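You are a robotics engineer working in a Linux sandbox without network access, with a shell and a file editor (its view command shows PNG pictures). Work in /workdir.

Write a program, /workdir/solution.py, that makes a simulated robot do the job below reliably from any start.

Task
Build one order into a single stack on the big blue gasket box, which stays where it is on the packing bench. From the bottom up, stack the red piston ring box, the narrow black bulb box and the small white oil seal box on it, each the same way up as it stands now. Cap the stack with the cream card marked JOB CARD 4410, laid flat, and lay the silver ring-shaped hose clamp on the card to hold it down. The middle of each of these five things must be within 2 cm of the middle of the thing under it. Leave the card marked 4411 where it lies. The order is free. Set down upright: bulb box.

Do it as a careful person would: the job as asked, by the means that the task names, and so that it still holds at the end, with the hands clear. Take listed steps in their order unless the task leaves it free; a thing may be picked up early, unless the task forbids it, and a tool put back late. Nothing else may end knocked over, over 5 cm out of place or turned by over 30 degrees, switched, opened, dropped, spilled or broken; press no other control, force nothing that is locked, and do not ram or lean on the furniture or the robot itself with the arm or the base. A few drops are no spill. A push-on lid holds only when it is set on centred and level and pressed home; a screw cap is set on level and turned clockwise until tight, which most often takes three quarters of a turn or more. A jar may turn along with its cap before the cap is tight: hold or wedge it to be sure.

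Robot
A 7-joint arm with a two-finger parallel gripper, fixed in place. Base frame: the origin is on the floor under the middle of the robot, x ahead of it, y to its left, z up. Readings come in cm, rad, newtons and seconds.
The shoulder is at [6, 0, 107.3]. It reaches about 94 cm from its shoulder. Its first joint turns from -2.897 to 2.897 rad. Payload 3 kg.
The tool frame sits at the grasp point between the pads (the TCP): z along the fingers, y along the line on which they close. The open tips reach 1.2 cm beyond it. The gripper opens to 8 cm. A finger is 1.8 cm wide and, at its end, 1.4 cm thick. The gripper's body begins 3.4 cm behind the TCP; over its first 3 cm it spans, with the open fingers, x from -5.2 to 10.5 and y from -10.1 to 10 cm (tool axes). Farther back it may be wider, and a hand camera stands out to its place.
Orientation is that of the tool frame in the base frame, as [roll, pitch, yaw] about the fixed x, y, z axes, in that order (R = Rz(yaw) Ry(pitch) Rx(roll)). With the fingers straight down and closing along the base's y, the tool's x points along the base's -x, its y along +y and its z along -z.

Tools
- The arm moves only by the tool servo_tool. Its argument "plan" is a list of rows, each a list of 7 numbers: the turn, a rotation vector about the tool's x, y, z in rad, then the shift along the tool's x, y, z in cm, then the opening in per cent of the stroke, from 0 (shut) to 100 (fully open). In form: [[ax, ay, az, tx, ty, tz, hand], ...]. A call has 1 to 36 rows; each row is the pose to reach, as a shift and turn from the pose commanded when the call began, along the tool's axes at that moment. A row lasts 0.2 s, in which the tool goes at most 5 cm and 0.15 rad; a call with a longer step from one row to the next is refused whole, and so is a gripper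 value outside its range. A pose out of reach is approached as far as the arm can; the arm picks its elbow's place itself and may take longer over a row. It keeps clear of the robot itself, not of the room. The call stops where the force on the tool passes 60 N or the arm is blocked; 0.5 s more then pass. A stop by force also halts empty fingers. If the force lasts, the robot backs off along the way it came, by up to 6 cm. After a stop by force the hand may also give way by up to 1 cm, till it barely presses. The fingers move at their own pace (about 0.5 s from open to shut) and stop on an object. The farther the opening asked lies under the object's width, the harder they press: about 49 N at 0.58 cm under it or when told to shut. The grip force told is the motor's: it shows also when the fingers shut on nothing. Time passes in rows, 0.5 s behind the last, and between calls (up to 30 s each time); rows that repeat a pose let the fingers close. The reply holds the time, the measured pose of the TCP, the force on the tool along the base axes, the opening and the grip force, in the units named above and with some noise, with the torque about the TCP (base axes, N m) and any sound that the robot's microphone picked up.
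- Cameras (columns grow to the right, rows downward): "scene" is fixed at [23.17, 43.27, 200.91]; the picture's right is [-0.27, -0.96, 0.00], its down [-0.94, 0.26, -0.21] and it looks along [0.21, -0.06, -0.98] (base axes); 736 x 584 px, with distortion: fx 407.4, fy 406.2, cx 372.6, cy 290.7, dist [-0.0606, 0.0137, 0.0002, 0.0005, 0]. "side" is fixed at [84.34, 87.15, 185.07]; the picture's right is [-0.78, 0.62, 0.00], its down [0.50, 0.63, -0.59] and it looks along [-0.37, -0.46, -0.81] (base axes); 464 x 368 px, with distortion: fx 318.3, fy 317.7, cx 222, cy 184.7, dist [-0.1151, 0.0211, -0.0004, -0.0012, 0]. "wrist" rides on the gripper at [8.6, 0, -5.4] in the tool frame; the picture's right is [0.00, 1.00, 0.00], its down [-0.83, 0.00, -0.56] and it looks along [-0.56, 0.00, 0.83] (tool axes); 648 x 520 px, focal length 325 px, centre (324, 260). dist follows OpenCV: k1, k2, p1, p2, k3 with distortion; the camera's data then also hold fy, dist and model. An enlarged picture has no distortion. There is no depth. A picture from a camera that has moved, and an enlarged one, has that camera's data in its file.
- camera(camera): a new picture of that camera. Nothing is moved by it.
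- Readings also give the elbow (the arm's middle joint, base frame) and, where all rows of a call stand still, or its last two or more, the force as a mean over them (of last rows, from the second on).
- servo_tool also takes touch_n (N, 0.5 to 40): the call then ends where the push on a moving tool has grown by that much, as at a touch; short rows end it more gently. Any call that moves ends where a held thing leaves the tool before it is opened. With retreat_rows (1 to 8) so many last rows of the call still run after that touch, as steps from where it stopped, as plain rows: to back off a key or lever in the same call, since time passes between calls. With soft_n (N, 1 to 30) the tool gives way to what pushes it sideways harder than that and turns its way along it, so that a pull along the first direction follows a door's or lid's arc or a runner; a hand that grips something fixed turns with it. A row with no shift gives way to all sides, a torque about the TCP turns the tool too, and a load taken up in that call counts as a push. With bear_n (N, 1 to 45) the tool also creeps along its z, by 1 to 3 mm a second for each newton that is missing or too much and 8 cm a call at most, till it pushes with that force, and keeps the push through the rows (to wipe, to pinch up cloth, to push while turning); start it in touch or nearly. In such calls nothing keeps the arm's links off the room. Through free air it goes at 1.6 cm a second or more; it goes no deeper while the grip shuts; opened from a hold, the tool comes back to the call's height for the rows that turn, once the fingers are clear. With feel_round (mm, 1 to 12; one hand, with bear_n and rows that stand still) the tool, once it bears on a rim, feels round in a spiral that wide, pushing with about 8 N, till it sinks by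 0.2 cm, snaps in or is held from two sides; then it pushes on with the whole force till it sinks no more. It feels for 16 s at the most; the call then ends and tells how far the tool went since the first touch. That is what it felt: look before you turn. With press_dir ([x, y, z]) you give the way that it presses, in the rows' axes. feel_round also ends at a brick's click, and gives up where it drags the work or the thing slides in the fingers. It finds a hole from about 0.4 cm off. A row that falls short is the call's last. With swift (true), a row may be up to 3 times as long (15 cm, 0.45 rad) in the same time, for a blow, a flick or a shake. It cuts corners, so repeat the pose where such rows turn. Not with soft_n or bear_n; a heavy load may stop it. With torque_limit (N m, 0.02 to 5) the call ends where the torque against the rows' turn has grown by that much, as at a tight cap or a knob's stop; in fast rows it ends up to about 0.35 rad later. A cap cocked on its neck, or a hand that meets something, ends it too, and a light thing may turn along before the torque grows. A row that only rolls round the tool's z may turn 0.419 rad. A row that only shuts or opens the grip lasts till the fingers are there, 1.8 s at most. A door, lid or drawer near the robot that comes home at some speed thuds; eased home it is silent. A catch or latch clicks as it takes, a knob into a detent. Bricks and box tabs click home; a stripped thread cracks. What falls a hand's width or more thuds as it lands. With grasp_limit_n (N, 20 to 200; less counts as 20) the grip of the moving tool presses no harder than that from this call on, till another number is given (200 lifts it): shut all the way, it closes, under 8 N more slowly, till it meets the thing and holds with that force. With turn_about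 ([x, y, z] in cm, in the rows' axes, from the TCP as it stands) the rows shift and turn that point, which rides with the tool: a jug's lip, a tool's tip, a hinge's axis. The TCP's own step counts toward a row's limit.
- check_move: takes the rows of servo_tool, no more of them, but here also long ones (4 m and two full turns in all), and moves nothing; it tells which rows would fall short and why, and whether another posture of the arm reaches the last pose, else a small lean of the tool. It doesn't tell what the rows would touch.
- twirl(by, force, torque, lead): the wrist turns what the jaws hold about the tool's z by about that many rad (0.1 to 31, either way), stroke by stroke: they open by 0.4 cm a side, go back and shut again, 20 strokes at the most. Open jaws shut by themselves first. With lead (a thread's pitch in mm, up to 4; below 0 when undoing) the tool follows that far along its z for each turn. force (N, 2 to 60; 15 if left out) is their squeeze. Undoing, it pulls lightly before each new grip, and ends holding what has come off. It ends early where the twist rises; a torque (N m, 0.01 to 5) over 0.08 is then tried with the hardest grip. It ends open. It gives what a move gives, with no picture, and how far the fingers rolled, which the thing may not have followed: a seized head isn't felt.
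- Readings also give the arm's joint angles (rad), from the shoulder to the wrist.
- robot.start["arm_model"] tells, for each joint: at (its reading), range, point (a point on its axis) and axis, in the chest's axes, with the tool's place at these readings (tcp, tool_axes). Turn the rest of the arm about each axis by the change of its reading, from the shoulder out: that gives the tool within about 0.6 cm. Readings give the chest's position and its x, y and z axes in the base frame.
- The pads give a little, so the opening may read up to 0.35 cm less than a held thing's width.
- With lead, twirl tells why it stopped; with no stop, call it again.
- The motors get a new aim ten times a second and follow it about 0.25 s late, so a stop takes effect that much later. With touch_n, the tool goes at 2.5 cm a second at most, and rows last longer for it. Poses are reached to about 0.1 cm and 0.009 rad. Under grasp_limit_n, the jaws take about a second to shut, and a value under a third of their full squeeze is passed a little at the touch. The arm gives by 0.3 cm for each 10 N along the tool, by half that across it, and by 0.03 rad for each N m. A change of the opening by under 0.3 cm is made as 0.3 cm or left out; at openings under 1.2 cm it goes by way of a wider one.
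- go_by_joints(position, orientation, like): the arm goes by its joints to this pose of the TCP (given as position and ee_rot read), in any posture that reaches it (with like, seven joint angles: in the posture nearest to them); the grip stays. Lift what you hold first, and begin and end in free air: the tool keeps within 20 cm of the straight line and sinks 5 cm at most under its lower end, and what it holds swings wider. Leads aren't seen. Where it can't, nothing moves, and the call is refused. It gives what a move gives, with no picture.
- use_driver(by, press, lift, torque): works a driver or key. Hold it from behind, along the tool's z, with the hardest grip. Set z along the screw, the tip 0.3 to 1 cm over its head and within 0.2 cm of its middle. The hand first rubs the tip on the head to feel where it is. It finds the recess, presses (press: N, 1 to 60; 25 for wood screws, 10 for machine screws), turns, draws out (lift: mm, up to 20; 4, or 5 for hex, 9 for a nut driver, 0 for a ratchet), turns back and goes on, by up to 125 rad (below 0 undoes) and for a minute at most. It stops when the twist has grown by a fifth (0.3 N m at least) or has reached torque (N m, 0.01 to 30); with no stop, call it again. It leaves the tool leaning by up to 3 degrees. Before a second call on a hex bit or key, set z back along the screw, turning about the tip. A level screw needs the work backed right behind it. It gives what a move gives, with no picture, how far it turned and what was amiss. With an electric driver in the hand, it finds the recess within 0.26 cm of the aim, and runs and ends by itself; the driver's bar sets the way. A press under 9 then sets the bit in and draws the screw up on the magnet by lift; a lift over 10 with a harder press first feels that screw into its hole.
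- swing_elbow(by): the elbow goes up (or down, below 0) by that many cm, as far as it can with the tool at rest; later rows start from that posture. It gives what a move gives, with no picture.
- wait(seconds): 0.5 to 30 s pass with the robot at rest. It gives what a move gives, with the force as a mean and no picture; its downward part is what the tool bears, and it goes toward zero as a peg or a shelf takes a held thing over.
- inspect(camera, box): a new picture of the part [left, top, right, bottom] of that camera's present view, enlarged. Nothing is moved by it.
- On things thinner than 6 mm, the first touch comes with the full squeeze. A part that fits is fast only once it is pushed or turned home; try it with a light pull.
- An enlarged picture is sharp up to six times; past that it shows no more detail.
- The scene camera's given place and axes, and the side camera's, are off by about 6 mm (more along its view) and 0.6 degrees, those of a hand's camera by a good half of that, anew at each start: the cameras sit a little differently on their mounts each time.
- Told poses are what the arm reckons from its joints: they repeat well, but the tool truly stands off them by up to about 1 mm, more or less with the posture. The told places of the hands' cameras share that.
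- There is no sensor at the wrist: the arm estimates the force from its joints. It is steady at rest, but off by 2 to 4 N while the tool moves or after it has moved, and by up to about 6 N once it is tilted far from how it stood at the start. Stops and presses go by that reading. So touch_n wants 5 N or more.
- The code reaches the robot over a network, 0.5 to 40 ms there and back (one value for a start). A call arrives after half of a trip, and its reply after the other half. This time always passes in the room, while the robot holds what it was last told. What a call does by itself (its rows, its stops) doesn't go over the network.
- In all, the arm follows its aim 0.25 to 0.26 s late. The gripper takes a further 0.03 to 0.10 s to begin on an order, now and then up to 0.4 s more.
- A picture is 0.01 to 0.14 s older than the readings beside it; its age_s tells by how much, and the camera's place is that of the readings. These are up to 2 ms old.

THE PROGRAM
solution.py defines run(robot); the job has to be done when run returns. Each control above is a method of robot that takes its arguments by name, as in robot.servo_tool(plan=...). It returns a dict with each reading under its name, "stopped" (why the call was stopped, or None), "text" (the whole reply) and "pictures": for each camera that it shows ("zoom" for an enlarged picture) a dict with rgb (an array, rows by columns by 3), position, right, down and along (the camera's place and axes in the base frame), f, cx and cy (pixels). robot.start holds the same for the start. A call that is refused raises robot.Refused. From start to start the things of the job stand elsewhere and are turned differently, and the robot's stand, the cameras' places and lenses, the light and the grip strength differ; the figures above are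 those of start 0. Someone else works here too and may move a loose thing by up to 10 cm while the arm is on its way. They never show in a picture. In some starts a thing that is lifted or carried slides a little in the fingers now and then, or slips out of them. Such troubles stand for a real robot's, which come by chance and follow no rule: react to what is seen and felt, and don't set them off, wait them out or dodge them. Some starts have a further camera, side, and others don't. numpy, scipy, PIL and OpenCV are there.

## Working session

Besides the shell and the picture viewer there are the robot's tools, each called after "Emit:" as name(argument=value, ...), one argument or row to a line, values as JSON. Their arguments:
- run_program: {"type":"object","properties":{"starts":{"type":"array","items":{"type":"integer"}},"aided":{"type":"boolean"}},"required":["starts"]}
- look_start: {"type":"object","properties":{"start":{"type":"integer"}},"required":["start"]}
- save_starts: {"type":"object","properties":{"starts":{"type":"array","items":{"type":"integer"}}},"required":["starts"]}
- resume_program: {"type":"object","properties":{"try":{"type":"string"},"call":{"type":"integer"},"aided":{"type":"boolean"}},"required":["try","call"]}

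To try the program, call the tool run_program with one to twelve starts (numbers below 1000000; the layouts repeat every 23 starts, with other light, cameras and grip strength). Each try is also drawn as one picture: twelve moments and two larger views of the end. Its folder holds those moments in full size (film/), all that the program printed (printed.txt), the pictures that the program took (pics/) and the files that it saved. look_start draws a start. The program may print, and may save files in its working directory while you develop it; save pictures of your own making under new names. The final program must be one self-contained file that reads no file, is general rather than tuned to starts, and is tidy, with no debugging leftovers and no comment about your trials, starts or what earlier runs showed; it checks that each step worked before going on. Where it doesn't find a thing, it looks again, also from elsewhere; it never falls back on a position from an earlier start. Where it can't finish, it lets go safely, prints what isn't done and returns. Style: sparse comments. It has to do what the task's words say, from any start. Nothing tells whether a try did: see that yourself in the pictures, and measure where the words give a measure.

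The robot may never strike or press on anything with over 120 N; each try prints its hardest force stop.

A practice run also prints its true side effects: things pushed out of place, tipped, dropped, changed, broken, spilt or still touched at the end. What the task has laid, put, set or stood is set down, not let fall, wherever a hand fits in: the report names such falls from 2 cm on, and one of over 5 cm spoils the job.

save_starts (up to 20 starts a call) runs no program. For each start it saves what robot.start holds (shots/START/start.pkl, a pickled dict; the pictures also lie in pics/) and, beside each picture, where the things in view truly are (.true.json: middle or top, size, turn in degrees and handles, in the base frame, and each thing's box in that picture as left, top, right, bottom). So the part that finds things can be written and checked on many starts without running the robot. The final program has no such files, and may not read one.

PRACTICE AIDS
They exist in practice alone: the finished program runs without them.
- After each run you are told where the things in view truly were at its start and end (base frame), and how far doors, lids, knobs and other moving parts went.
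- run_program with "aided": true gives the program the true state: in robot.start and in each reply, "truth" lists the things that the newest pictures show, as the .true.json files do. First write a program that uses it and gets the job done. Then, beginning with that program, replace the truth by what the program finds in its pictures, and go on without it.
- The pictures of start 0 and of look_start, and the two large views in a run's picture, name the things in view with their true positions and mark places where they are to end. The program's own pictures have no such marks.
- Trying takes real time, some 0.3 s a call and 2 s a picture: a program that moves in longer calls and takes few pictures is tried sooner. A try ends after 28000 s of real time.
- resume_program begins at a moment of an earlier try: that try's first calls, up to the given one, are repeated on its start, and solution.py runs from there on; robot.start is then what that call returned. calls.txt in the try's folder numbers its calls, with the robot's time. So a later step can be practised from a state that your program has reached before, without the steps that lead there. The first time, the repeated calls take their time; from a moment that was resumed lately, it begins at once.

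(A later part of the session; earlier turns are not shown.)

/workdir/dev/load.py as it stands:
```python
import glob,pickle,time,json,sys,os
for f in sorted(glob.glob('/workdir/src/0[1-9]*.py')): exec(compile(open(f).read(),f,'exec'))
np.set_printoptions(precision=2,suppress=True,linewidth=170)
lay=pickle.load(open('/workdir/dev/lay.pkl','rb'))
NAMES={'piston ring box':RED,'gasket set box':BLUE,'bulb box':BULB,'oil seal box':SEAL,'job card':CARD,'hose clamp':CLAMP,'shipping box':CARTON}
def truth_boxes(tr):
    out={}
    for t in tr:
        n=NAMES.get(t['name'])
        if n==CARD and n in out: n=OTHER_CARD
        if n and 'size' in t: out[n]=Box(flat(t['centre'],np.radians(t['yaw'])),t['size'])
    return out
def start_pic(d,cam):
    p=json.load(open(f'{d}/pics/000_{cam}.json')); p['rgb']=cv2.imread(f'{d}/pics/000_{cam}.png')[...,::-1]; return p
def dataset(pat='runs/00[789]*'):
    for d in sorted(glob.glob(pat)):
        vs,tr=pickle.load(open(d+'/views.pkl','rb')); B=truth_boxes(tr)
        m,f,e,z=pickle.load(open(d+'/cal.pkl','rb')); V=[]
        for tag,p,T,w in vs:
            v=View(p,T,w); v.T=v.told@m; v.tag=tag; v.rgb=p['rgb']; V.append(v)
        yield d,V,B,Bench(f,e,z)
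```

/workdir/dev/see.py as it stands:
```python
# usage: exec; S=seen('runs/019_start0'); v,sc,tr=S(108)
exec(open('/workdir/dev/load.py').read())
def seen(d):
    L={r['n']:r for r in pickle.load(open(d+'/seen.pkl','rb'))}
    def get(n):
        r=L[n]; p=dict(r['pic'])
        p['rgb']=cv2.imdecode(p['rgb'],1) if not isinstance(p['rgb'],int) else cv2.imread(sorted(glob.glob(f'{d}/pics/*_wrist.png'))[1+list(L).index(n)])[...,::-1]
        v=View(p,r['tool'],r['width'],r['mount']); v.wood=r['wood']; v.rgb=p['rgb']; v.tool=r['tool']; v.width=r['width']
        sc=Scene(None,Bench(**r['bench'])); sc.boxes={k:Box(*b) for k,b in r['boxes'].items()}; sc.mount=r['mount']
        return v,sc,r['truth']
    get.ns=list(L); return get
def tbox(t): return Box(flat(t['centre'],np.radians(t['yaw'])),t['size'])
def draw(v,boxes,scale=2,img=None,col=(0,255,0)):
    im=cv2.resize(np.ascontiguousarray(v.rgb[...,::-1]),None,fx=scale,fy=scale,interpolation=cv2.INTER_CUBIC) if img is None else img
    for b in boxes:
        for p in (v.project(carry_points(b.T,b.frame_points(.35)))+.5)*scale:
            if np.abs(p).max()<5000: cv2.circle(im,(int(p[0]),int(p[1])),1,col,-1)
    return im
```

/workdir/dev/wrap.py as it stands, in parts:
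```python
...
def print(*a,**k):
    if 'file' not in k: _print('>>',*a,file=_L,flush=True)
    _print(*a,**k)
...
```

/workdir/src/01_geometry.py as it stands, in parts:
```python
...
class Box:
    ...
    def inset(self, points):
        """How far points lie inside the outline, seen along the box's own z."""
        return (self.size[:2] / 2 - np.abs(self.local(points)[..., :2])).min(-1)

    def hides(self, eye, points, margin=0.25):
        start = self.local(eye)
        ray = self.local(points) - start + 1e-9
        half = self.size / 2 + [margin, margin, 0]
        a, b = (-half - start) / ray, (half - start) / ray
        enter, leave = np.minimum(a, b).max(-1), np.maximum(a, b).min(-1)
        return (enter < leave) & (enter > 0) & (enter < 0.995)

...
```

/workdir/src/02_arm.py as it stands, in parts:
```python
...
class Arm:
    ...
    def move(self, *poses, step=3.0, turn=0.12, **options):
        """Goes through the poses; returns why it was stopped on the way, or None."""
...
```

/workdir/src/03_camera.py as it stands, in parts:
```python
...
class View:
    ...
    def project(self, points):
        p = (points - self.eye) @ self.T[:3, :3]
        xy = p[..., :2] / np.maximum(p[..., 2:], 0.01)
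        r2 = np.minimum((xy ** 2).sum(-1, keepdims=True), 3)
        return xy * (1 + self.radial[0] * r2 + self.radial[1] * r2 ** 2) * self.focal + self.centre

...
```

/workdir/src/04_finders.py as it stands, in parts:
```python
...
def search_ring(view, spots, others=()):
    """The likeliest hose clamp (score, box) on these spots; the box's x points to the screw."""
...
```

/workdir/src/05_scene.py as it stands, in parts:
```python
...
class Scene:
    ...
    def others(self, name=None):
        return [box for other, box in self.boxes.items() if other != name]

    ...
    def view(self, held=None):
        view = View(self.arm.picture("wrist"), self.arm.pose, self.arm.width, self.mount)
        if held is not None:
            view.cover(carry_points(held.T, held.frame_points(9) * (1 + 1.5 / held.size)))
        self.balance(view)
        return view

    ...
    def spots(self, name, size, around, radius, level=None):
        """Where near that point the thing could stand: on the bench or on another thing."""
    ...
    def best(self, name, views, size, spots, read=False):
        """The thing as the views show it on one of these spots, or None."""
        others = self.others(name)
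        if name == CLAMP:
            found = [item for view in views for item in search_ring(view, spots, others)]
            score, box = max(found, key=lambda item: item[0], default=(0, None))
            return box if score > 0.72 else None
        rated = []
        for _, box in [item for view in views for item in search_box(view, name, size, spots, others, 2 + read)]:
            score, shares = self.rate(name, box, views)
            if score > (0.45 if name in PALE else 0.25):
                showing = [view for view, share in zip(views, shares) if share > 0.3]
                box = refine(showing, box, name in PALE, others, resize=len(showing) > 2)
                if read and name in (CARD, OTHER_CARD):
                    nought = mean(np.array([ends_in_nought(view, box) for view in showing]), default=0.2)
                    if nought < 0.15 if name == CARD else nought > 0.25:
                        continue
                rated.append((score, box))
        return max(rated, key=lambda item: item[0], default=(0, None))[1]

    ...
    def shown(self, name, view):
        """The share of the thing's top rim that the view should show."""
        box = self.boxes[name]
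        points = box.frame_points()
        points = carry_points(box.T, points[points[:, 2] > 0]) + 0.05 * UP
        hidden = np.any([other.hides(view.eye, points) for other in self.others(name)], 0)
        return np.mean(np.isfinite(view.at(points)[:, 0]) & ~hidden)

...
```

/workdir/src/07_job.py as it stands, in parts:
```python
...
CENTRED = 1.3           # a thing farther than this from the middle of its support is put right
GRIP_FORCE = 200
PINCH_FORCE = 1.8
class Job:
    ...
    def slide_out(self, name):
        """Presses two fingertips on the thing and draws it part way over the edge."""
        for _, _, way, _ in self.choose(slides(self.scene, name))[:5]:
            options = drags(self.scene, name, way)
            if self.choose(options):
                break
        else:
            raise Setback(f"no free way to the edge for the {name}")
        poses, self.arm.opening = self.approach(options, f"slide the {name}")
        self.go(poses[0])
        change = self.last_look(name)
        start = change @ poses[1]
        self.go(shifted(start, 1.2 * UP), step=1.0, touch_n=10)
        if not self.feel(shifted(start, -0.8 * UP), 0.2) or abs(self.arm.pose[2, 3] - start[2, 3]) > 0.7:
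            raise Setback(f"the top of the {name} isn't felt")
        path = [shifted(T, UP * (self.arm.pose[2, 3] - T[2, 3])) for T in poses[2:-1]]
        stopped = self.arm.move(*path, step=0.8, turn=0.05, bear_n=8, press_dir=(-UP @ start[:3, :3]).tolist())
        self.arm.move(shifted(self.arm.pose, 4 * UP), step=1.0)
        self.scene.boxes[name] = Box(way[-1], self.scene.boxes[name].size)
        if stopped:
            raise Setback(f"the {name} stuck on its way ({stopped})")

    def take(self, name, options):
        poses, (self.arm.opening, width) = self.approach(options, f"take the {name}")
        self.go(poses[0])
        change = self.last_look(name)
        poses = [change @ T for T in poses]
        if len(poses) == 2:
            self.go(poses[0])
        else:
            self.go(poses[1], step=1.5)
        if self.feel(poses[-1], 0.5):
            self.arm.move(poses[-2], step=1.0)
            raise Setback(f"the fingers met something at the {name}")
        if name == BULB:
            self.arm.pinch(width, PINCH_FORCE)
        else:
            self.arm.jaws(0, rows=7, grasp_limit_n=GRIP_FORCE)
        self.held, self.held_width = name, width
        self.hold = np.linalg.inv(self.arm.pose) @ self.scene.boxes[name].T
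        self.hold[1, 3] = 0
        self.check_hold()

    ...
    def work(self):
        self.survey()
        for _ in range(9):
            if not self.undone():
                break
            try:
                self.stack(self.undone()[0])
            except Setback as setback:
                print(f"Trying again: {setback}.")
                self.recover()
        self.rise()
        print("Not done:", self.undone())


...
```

View /workdir/v/a.png

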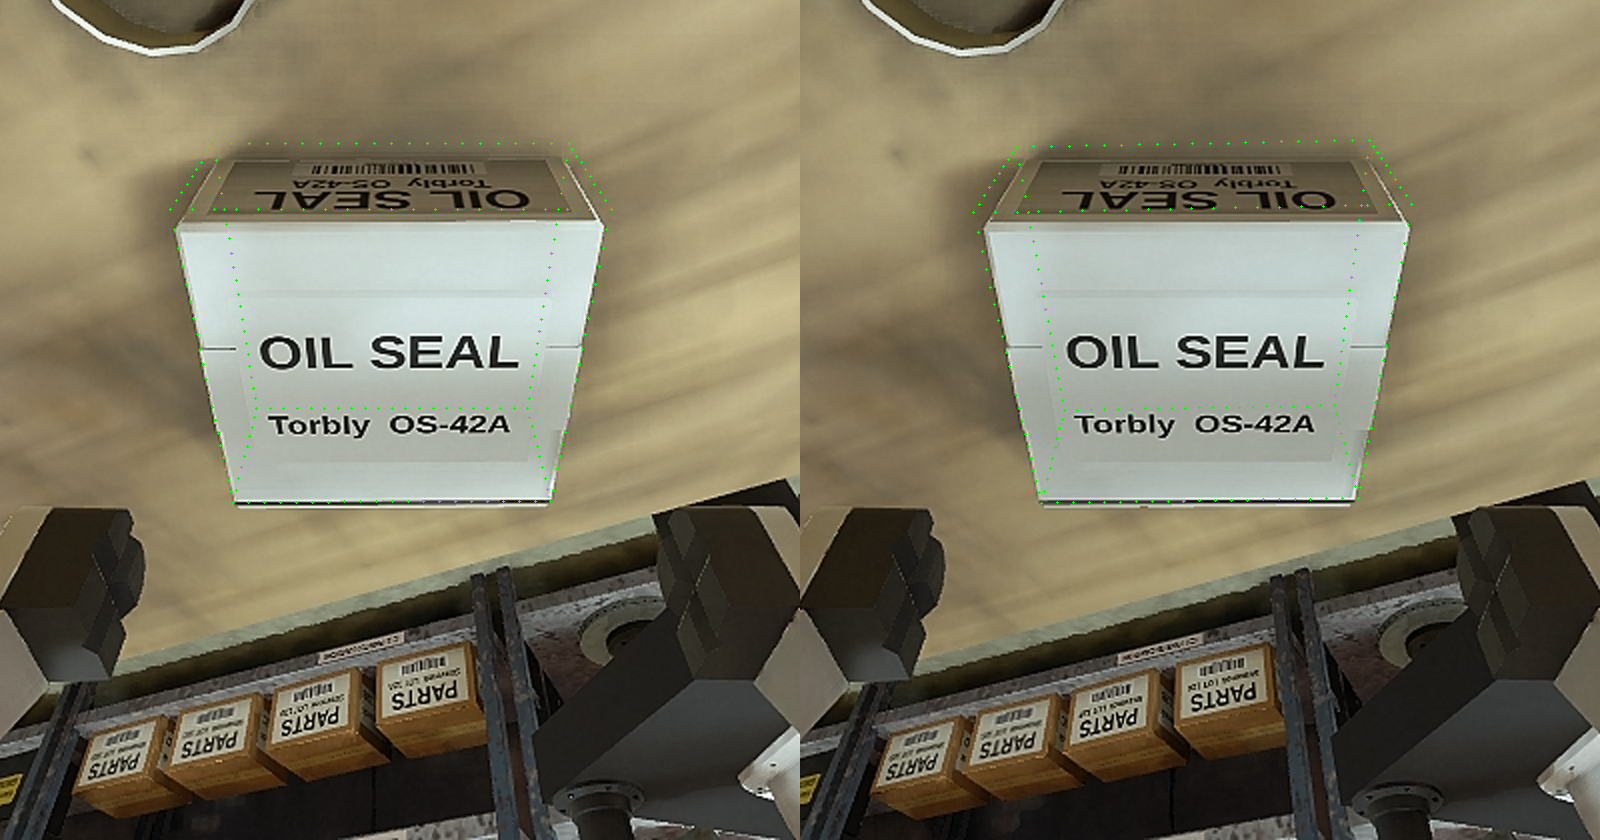

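Emit:
run_program(
  starts=[0],
  aided=true,
)

```text
start 0: the program ran to its end; ended at 363 s after 262 calls; force stops 0; side effects: seal box broken; picture: runs/020_start0/film.png
truly, at the start (base frame, cm): piston ring box middle [85.2, 9.1, 89.8], turned 6.0 degrees; gasket set box middle [59.5, 41.9, 90.1], turned 18.0 degrees; bulb box middle [18.7, 75.5, 92.3], turned 28.0 degrees; oil seal box middle [41.1, 60.1, 89.8], turned -69.0 degrees; job card middle [32.4, 76.9, 88.3], turned -45.0 degrees; hose clamp middle [47.2, 66.6, 88.9], turned 48.0 degrees
truly, at the end (base frame, cm): piston ring box middle [59.5, 42.2, 93.3], turned 45.0 degrees; gasket set box middle [59.5, 41.9, 90.1], turned 18.0 degrees; bulb box middle [59.5, 42.2, 98.8], turned 29.0 degrees; oil seal box middle [41.0, 60.2, 89.8], turned -70.0 degrees; job card middle [32.4, 76.9, 88.3], turned -45.0 degrees; hose clamp middle [47.2, 66.6, 88.9], turned 48.0 degrees; label printer print button middle [105.0, 34.1, 98.1], slid to -0.0 (shut 0.0, open 0.6)
truly, parts that move: label printer print button slides from 0 (shut) to 6 (open) mm: -0 at the start, -0 to -0 on the way, -0 at the end; packing bench top right drawer slides from 0 (shut) to 400 (open) mm: 0 at the start, 0 to 0 on the way, 0 at the end; packing bench top centre drawer slides from 0 (shut) to 400 (open) mm: 0 at the start, 0 to 0 on the way, 0 at the end; packing bench top left drawer slides from 0 (shut) to 400 (open) mm: 0 at the start, 0 to 0 on the way, 0 at the end; packing bench middle left drawer slides from 0 (shut) to 400 (open) mm: 0 at the start, 0 to 0 on the way, 0 at the end
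Trying again: the oil seal box isn't in the hand.
Trying again: the oil seal box isn't found.
Trying again: the oil seal box isn't found.
Trying again: the oil seal box isn't found.
Trying again: the oil seal box isn't found.
Trying again: the oil seal box isn't found.
Trying again: the oil seal box isn't found.
Not done: ['oil seal box', 'job card 4410', 'hose clamp']
```

```bash
cd /workdir && sed -i 's/if name == BULB:\n            self.arm.pinch/XX/; s/GRIP_FORCE = 200/GRIP_FORCE = 24/' src/07_job.py && sed -i 's/        if name == BULB:$/        if name in (BULB, SEAL):/' src/07_job.py && grep -n "BULB, SEAL" src/07_job.py; sed -n '/^take oil/,$p' runs/020_start0/log.txt | cut -c1-170 | head -12
```

```text
159:        if name in (BULB, SEAL):
take oil seal box
   choose 32 -> 21 cost 0.18 (least 0.00) q [ 1.03  0.24  0.01  1.52 -0.    1.38 -2.46] 0.1s
   #103 go_by t=173 n=0 p=[ 38.03  54.79 116.26] F=[-2.  0. -1.] w=6.37 g=0 
   #105 servo t=176 n=9 p=[41.04 60.08 95.78] F=[ 1.  0. -1.] w=7.98 g=0 T[41.1, 60.1, 89.8] y-69 t0 
last_look oil seal box
   #106 view
   #107 servo t=177 n=2 p=[41.27 60.21 95.8 ] F=[ 0.  1. -0.] w=7.98 g=0 T[41.1, 60.1, 89.8] y-69 t0 
   #108 servo t=180 n=13 p=[41.28 60.24 89.95] F=[ 2.  1. -1.] w=7.98 g=0 T[41.1, 60.1, 89.8] y-69 t0 touch=6 
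   #109 servo t=182 n=7 p=[41.28 60.27 90.  ] F=[ 1. -0.  2.] w=3.36 g=48 T[41.1, 60.2, 89.8] y-70 t0 grasp=200  heard: crack
>> Trying again: the oil seal box isn't in the hand.
recover
let_go
```

Emit:
run_program(
  starts=[0],
  aided=true,
)

```text
start 0: the program ran to its end; ended at 374 s after 225 calls; force stops 0; side effects: none; picture: runs/021_start0/film.png
truly, at the start (base frame, cm): piston ring box middle [85.2, 9.1, 89.8], turned 6.0 degrees; gasket set box middle [59.5, 41.9, 90.1], turned 18.0 degrees; bulb box middle [18.7, 75.5, 92.3], turned 28.0 degrees; oil seal box middle [41.1, 60.1, 89.8], turned -69.0 degrees; job card middle [32.4, 76.9, 88.3], turned -45.0 degrees; hose clamp middle [47.2, 66.6, 88.9], turned 48.0 degrees
truly, at the end (base frame, cm): piston ring box middle [59.7, 42.3, 93.3], turned 45.0 degrees; gasket set box middle [59.5, 41.9, 90.1], turned 18.0 degrees; bulb box middle [59.6, 42.2, 98.8], turned 29.0 degrees; oil seal box middle [59.4, 42.3, 104.3], turned -114.0 degrees; job card middle [59.3, 42.2, 105.8], turned -39.0 degrees; hose clamp middle [59.6, 42.5, 106.5], turned 43.0 degrees
truly, parts that move: label printer print button slides from 0 (shut) to 6 (open) mm: -0 at the start, -0 to -0 on the way, -0 at the end; packing bench top right drawer slides from 0 (shut) to 400 (open) mm: 0 at the start, 0 to 0 on the way, 0 at the end; packing bench top centre drawer slides from 0 (shut) to 400 (open) mm: 0 at the start, 0 to 0 on the way, 0 at the end; packing bench top left drawer slides from 0 (shut) to 400 (open) mm: 0 at the start, 0 to 0 on the way, 0 at the end; packing bench middle left drawer slides from 0 (shut) to 400 (open) mm: 0 at the start, 0 to 0 on the way, 0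 at the end
Trying again: no way to take the oil seal box.
Trying again: no way to take the oil seal box.
Trying again: no way to take the oil seal box.
Trying again: no way to take the oil seal box.
Not done: ['oil seal box', 'job card 4410']
```

```bash
cd /workdir && sed -n '/^take oil/,$p' runs/021_start0/log.txt | cut -c1-150 | sed 's/  */ /g' | grep -v "n=2 " | head -120
```

```text
take oil seal box
 choose 32 -> 21 cost 0.18 (least 0.00) q [ 1.03 0.24 0.01 1.52 -0. 1.38 -2.46] 0.1s
 #104 go_by t=175 n=0 p=[ 38. 54.8 116.28] F=[ 0. -1. -2.] w=6.33 g=0 
 #106 servo t=177 n=9 p=[41.11 60.11 95.73] F=[ 2. 0. -1.] w=7.94 g=0 T[41.1, 60.1, 89.8] y-69 t0 
last_look oil seal box
 #107 view
 #109 servo t=181 n=13 p=[41.32 60.18 89.96] F=[ 1. 1. -0.] w=7.94 g=0 T[41.1, 60.1, 89.8] y-69 t0 touch=6 
 #110 servo t=182 n=3 p=[41.32 60.18 89.98] F=[ 0. 1. -1.] w=7.94 g=0 T[41.1, 60.1, 89.8] y-69 t0 grasp=20 
 #112 servo t=185 n=3 p=[41.32 60.18 89.98] F=[ 0. 1. -1.] w=7.24 g=0 T[41.1, 60.1, 89.8] y-69 t0 
 #115 servo t=188 n=3 p=[41.32 60.18 89.98] F=[ 0. 1. -1.] w=7.14 g=0 T[41.1, 60.1, 89.8] y-69 t0 
 #118 servo t=191 n=3 p=[41.32 60.18 89.98] F=[ 0. 1. -1.] w=7.03 g=0 T[41.1, 60.1, 89.8] y-69 t0 
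 #121 servo t=195 n=3 p=[41.32 60.18 89.98] F=[ 0. 1. -1.] w=6.96 g=1 T[41.1, 60.1, 89.8] y-69 t0 
 #124 servo t=198 n=3 p=[41.32 60.19 89.99] F=[ 0. 2. -0.] w=6.93 g=2 T[41.1, 60.1, 89.8] y-69 t0 
carry
 choose 16 -> 11 cost 0.35 (least 0.27) q [ 0.98 0.65 0.07 1.58 -0.04 0.92 -2.44] 0.1s
 #126 servo t=200 n=5 p=[41.28 60.16 93.88] F=[-0. -0. -1.] w=6.93 g=2 T[41.0, 60.1, 93.7] y-69 t0 
 #127 servo t=204 n=19 p=[ 59.66 42.22 107.02] F=[ 1. -0. -2.] w=6.93 g=2 T[59.4, 42.3, 106.8] y-114 t0 
 #128 servo t=209 n=18 p=[ 59.67 42.17 104.49] F=[ 0. 1. -2.] w=6.93 g=2 T[59.4, 42.3, 104.3] y-114 t0 touch=6 
let_go
 #129 servo t=210 n=5 p=[ 59.66 42.17 104.48] F=[ 1. 1. -1.] w=8.01 g=0 T[59.4, 42.3, 104.3] y-114 t0 
 #130 servo t=212 n=7 p=[ 59.68 42.18 110.51] F=[ 1. -1. -3.] w=8.01 g=0 T[59.4, 42.3, 104.3] y-114 t0 
locate oil seal box
 #131 servo t=214 n=4 p=[ 57.8 40.74 116.33] F=[ 1. -1. -2.] w=8.01 g=0 T[59.4, 42.3, 104.3] y-114 t0 
 #132 go_by t=216 n=0 p=[ 52.73 43.01 122.93] F=[-0. 0. 1.] w=8.01 g=0 
 #135 view
stack job card 4410
locate job card 4410
 #136 go_by t=220 n=0 p=[ 27.9 74.75 117.4 ] F=[-0. 0. -0.] w=8.01 g=0 
 #139 view
 choose 252 -> 20 cost 1.32 (least 1.06) q [ 1.67 0.43 -0.02 2.24 -1.79 1.45 -2.03] 0.1s
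slide_out job card 4410
 choose 252 -> 20 cost 1.32 (least 1.06) q [ 1.67 0.43 -0.02 2.24 -1.79 1.45 -2.03] 0.1s
 choose 126 -> 19 cost 1.12 (least 0.09) q [ 1.38 0.9 -0.14 1.14 -0.27 0.88 -2.08] 0.2s
 choose 126 -> 17 cost 1.08 (least 0.09) q [ 1.34 0.55 -0.06 1.15 -0.3 1.21 -2.16] 0.2s
 #140 go_by t=236 n=0 p=[ 31.35 71.89 116.34] F=[ 0. 2. -1.] w=8.01 g=0 
 #142 servo t=238 n=9 p=[32.7 76.93 93.69] F=[ 0. -0. -2.] w=8.01 g=0 T[32.4, 76.9, 88.3] y-45 t0 
last_look job card 4410
 #143 view
 #144 servo t=240 n=4 p=[32.62 76.97 90.97] F=[-1. 0. -2.] w=8.01 g=0 T[32.4, 76.9, 88.3] y-45 t0 touch=10 
 #145 servo t=243 n=12 p=[32.57 77. 89.84] F=[-2. 1. -1.] w=8.01 g=0 T[32.4, 76.9, 88.3] y-45 t0 touch=6 STOP stopped in row 10: touch
 #146 servo t=248 n=25 p=[31.07 58.89 89.8 ] F=[0. 5. 6.] w=7.98 g=0 T[30.4, 61.9, 88.3] y-20 t0 bear_=8 
 #147 servo t=250 n=5 p=[31.13 58.71 93.22] F=[-1. -1. -2.] w=8.01 g=0 T[30.4, 61.7, 88.3] y-19 t0 
locate job card 4410
 #148 servo t=252 n=10 p=[ 31.16 58.73 116.37] F=[-1. -1. -4.] w=8.01 g=0 T[30.4, 61.7, 88.3] y-19 t0 
 #149 go_by t=254 n=0 p=[ 24.42 55.84 118.95] F=[ 1. -0. -4.] w=8.01 g=0 
 #152 view
 SEE job card 4410 NONE truth ([30.4, 61.7, 88.3], -19.0, 0)
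slide_out job card 4410
 choose 252 -> 24 cost 0.85 (least 0.60) q [ 1.67 0.42 -0.02 2.25 -1.8 1.45 -2.03] 0.1s
 choose 128 -> 24 cost 0.17 (least 0.06) q [ 0.76 0.55 0.5 1.73 -0.31 0.94 -2.59] 0.1s
 choose 128 -> 24 cost 0.17 (least 0.06) q [ 0.68 0.27 0.6 1.53 -0.15 1.39 -2.69] 0.1s
 #153 go_by t=264 n=0 p=[ 29.31 58.82 116.29] F=[-0. -1. -0.] w=8.01 g=0 
 #155 servo t=266 n=9 p=[30.28 61.68 93.52] F=[ 0. -0. 0.] w=8.01 g=0 T[30.4, 61.7, 88.3] y-19 t0 
last_look job card 4410
 #156 view
 #157 servo t=268 n=4 p=[30.42 61.71 90.72] F=[ 1. -0. -2.] w=8.01 g=0 T[30.4, 61.7, 88.3] y-19 t0 touch=10 
 #158 servo t=270 n=11 p=[30.46 61.68 89.61] F=[ 1. -0. 0.] w=8.01 g=0 T[30.4, 61.7, 88.3] y-19 t0 touch=6 STOP stopped in row 8: touch
 #159 servo t=272 n=7 p=[31.11 58.44 89.57] F=[-1. 2. 8.] w=8.01 g=0 T[31.0, 58.6, 88.3] y-16 t0 bear_=8 
 #160 servo t=274 n=5 p=[31.18 58.25 93.08] F=[ 1. 1. -2.] w=8.01 g=0 T[31.0, 58.6, 88.3] y-16 t0 
locate job card 4410
 #161 servo t=276 n=10 p=[ 31.13 57.99 116.28] F=[-1. 2. -3.] w=8.01 g=0 T[31.0, 58.6, 88.3] y-16 t0 
 #162 go_by t=279 n=0 p=[ 24.72 60.98 118.91] F=[-1. 0. -1.] w=8.01 g=0 
 #165 view
 choose 27 -> 23 cost 0.45 (least 0.00) q [ 1.64 0.56 0.04 2.01 -1.56 1.6 1. ] 0.1s
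take job card 4410
 choose 27 -> 19 cost 0.42 (least 0.00) q [ 1.64 0.06 0.04 1.96 -1.56 1.6 0.45] 0.2s
 #166 go_by t=285 n=0 p=[ 20.47 57.61 125.27] F=[-2. -2. 0.] w=8.01 g=0 
 #168 servo t=288 n=12 p=[20.58 57.63 94.48] F=[ 0. -1. 0.] w=3.18 g=0 T[31.0, 58.6, 88.3] y-16 t0 
last_look job card 4410
 #169 view
 #170 servo t=290 n=6 p=[20.59 57.64 88.48] F=[-2. -0. -0.] w=3.18 g=0 T[31.0, 58.6, 88.3] y-16 t0 
 #171 servo t=292 n=12 p=[25.56 58.12 88.46] F=[-2. -2. 1.] w=3.18 g=0 T[31.0, 58.6, 88.3] y-16 t0 touch=6 
 #172 servo t=299 n=7 p=[25.55 58.12 88.46] F=[-1. -2. 1.] w=0.07 g=3 T[31.0, 58.6, 88.5] y-16 t0 grasp=24 
carry
 choose 54 -> 13 cost 0.35 (least 0.18) q [ 1.45 0.71 0.14 1.95 -1.7 1.61 1.08] 0.1s
 #174 servo t=302 n=6 p=[25.56 58.11 92.47] F=[ 0. -0. 0.] w=0.07 g=3 T[31.1, 58.6, 92.5] y-16 t0 
 #175 servo t=307 n=22 p=[ 54.15 44.02 108.51] F=[-1. -1. 0.] w=0.07 g=3 T[59.4, 42.3, 108.5] y-39 t0 
 #176 servo t=310 n=11 p=[ 54.07 44.01 106.02] F=[-1. -0. 2.] w=0.07 g=3 T[59.3, 42.2, 106.1] y-39 t0 touch=6 
let_go
 #177 servo t=311 n=5 p=[ 54.07 44.01 106.02] F=[-1. -0. 2.] w=2.34 g=0 T[59.3, 42.2, 105.8] y-39 t0 
 #178 servo t=314 n=9 p=[ 49.33 45.6 106.01] F=[ 0. -1. 0.] w=2.34 g=0 T[59.3, 42.2, 105.8] y-39 t0 
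locate job card 4410
 #179 servo t=316 n=8 p=[ 49.33 45.55 125.34] F=[ 0. -2. 1.] w=2.34 g=0 T[59.3, 42.2, 105.8] y-39 t0 
 #180 go_by t=320 n=0 p=[ 52.5 43.06 124.4 ] F=[-0. 0. -1.] w=2.34 g=0 
 #183 view
 SEE oil seal box NONE truth ([59.4, 42.3, 104.3], -114.0, 0)
 SEE oil seal box NONE truth ([59.4, 42.3, 104.3], -114.0, 0)
stack hose clamp
locate hose clamp
 #184 go_by t=324 n=0 p=[ 40.03 64.71 118.89] F=[-1. 0. -0.] w=2.34 g=0 
 #187 view
take hose clamp
 choose 74 -> 24 cost 0.66 (least 0.00) q [ 1.06 0.63 -0.08 0.93 0.05 1.59 -0.05] 0.1s
 #188 go_by t=329 n=0 p=[ 44.02 61.45 116.22] F=[ 1. -2. -2.] w=2.34 g=0 
 #190 servo t=331 n=9 p=[46.92 66.09 93.99] F=[-2. 0. -2.] w=6.26 g=0 T[47.2, 66.6, 88.9] y48 t0 
last_look hose clamp
 #191 view
 #193 servo t=335 n=10 p=[46.91 66.32 89.67] F=[-1. 1. -0.] w=6.26 g=0 T[47.2, 66.6, 88.9] y48 t0 touch=6 
 #194 servo t=338 n=7 p=[46.9 66.33 89.68] F=[-1. 1. -1.] w=3.88 g=23 T[47.2, 66.6, 88.9] y48 t0 grasp=24 
carry
 choose 16 -> 15 cost 0.58 (least 0.08) q [ 1.04 0.97 -0.04 1.02 0.04 1.15 -0.05] 0.1s
 #196 servo t=340 n=6 p=[46.92 66.31 93.67] F=[-1. 1. -3.] w=3.88 g=24 T[47.2, 66.6, 92.9] y48 t0 
 #197 servo t=344 n=20 p=[ 59.33 42.18 109.65] F=[ 0. -1. -2.] w=3.88 g=22 T[59.6, 42.5, 108.9] y43 t0 
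 #198 servo t=348 n=18 p=[ 59.32 42.27 107.29] F=[ 1. -1. -0.] w=3.88 g=21 T[59.6, 42.5, 106.5] y43 t0 touch=6 
let_go
 #199 servo t=350 n=5 p=[ 59.32 42.27 107.3 ] F=[ 1. -1. 0.] w=6.26 g=0 T[59.6, 42.5, 106.5] y43 t0 
 #200 servo t=352 n=7 p=[ 59.36 42.25 113.31] F=[-0. -1. -1.] w=6.26 g=0 T[59.6, 42.5, 106.5] y43 t0 
locate hose clamp
 #201 servo t=353 n=3 p=[ 58.39 41.49 116.3 ] F=[0. 0. 0.] w=6.26 g=0 T[59.6, 42.5, 106.5] y43 t0 
 #202 go_by t=356 n=0 p=[ 52.37 43.07 125.09] F=[ 2. 0. -0.] w=6.26 g=0 
 #205 view
 SEE oil seal box [ 61.74 40.64 104.29] yaw 51 err [ 2.34 -1.66 -0.01] truth ([59.4, 42.3, 104.3], -114.0, 0)
stack oil seal box
locate oil seal box
 #206 go_by t=359 n=0 p=[ 54.79 41.71 122.91] F=[-0. -2. -1.] w=6.26 g=0 
 #209 view
 SEE oil seal box [ 61.71 40.63 104.29] yaw 51 err [ 2.31 -1.67 -0.01] truth ([59.4, 42.3, 104.3], -114.0, 0)
 SEE hose clamp NONE truth ([59.6, 42.5, 106.5], 43.0, 0)
 SEE hose clamp NONE truth ([59.6, 42.5, 106.5], 43.0, 0)
take oil seal box
```

View /workdir/runs/021_start0/film.png

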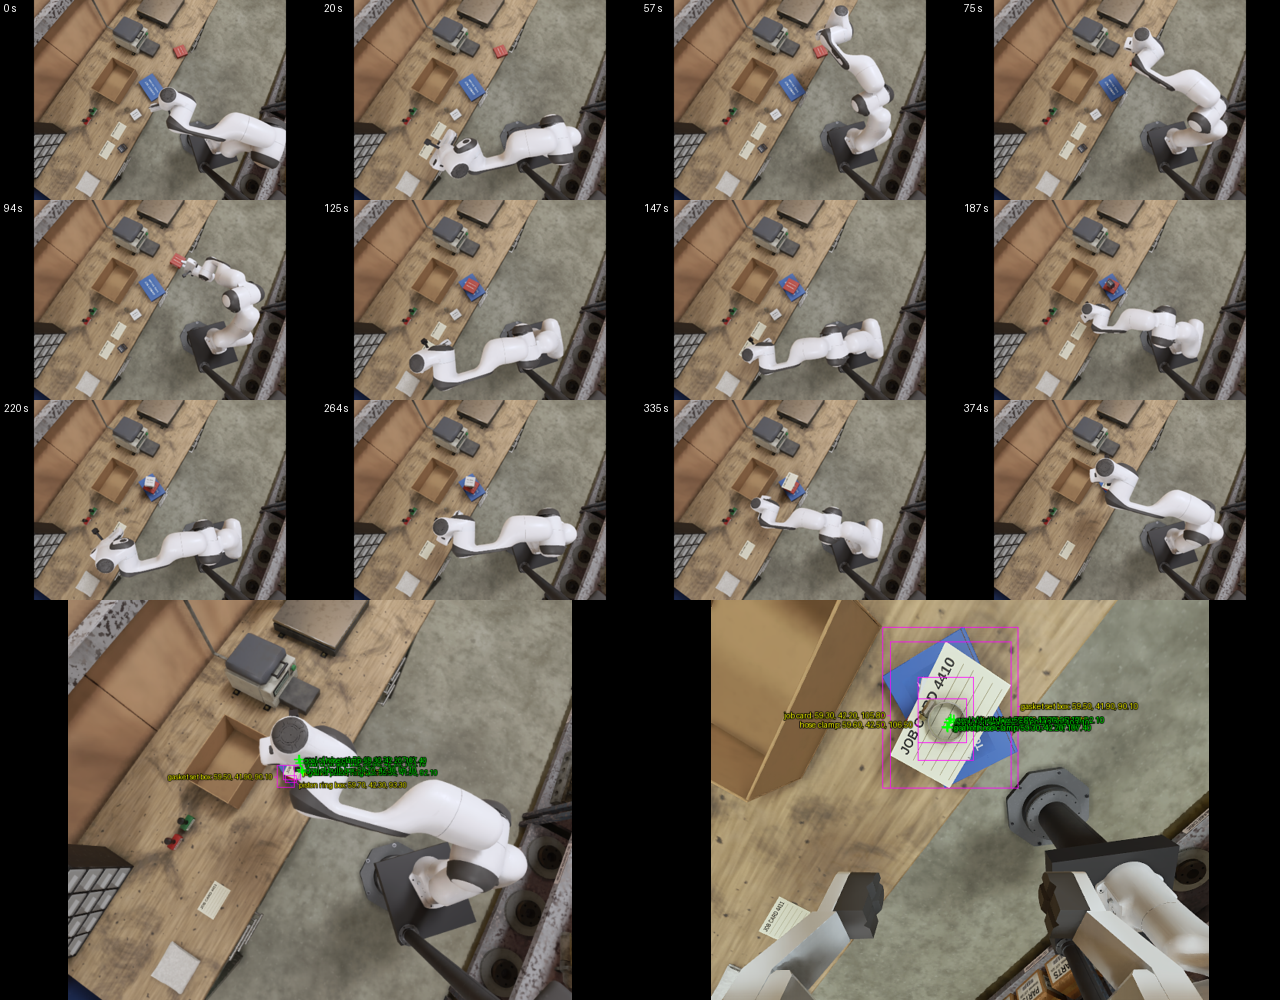

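```bash
cd /workdir && python - <<'E'
s=open('src/05_scene.py').read()
s=s.replace("""        hidden = np.any([other.hides(view.eye, points) for other in self.others(name)], 0)
""","""        hidden = np.any([other.hides(view.eye, points) | (other.inset(points) > 0) & (other.foot > box.top - 0.3)
                         for other in self.others(name)], 0)
""")
open('src/05_scene.py','w').write(s)
s=open('src/07_job.py').read()
s=s.replace("""        stopped = self.arm.move(*path, step=0.8,""","""        stopped = self.arm.move(*[self.arm.pose] * 4, *path, step=0.8,""")
open('src/07_job.py','w').write(s)
exec(open('/workdir/dev/see.py').read())
S=seen('runs/021_start0')
ims=[]
for n in (205,152):
    v,sc,tr=S(n)
    if n==205:
        b=sc.boxes[CLAMP]; print([(s,x.middle,x.yaw) for s,x in search_ring(v,sc.spots(CLAMP,b.size,b.middle,1.8,b.foot),sc.others(CLAMP))],tr[CLAMP]['centre'])
    else: b=sc.boxes[CARD]
    c=(v.project(b.middle)*4).astype(int)
    im=draw(v,[],4); ims.append(im[max(c[1]-350,0):,max(c[0]-350,0):][:700,:700])
cv2.imwrite('v/a.png',np.hstack(ims))
E
```

```text
[(np.float64(0.7708474265204536), array([ 59.34,  42.23, 106.44]), np.float64(0.5235987755982988))] [59.6, 42.5, 106.5]
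```

View /workdir/v/a.png

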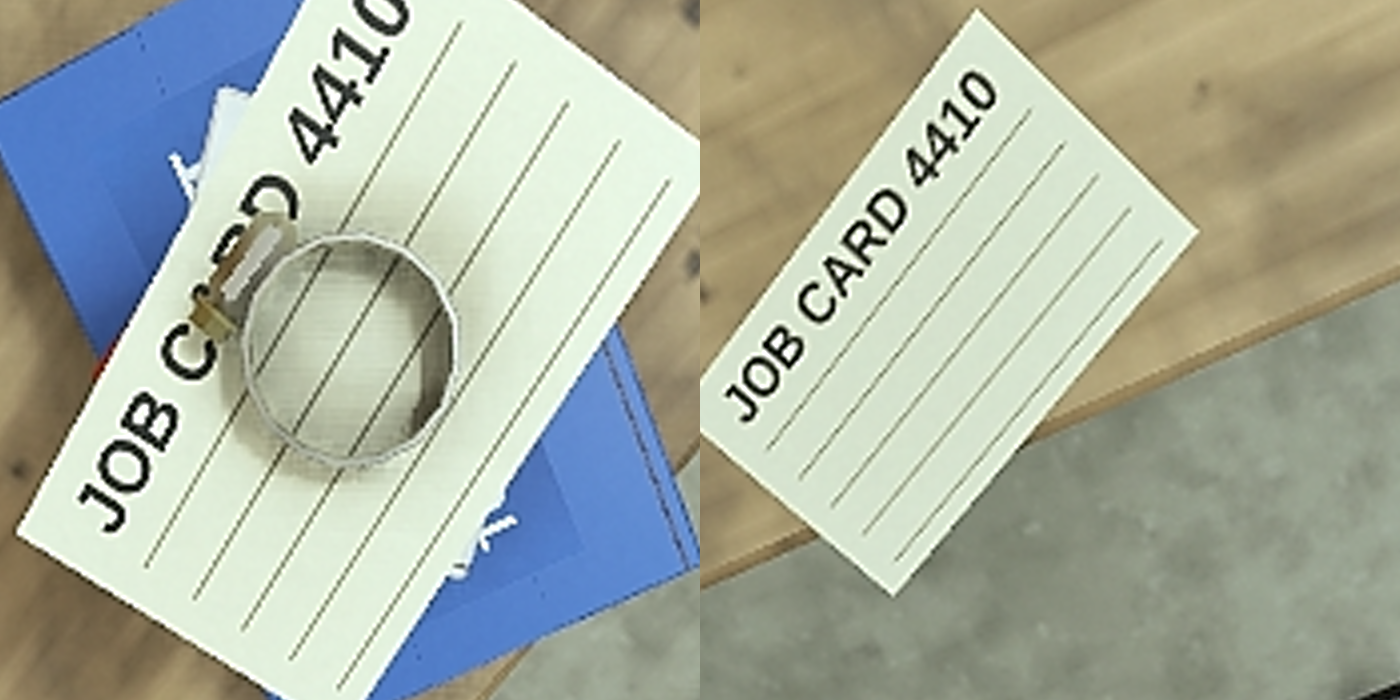

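```bash
cd /workdir && sed -i 's/return box if score > 0.72 else None/return box if score > (0.72 if spots[:, 2].min(initial=999) < self.bench.z + 5 else 0.4) else None/' src/05_scene.py && sed -i 's/for _ in range(9):/for _ in range(7):/' src/07_job.py
```

```text
(no output)
```

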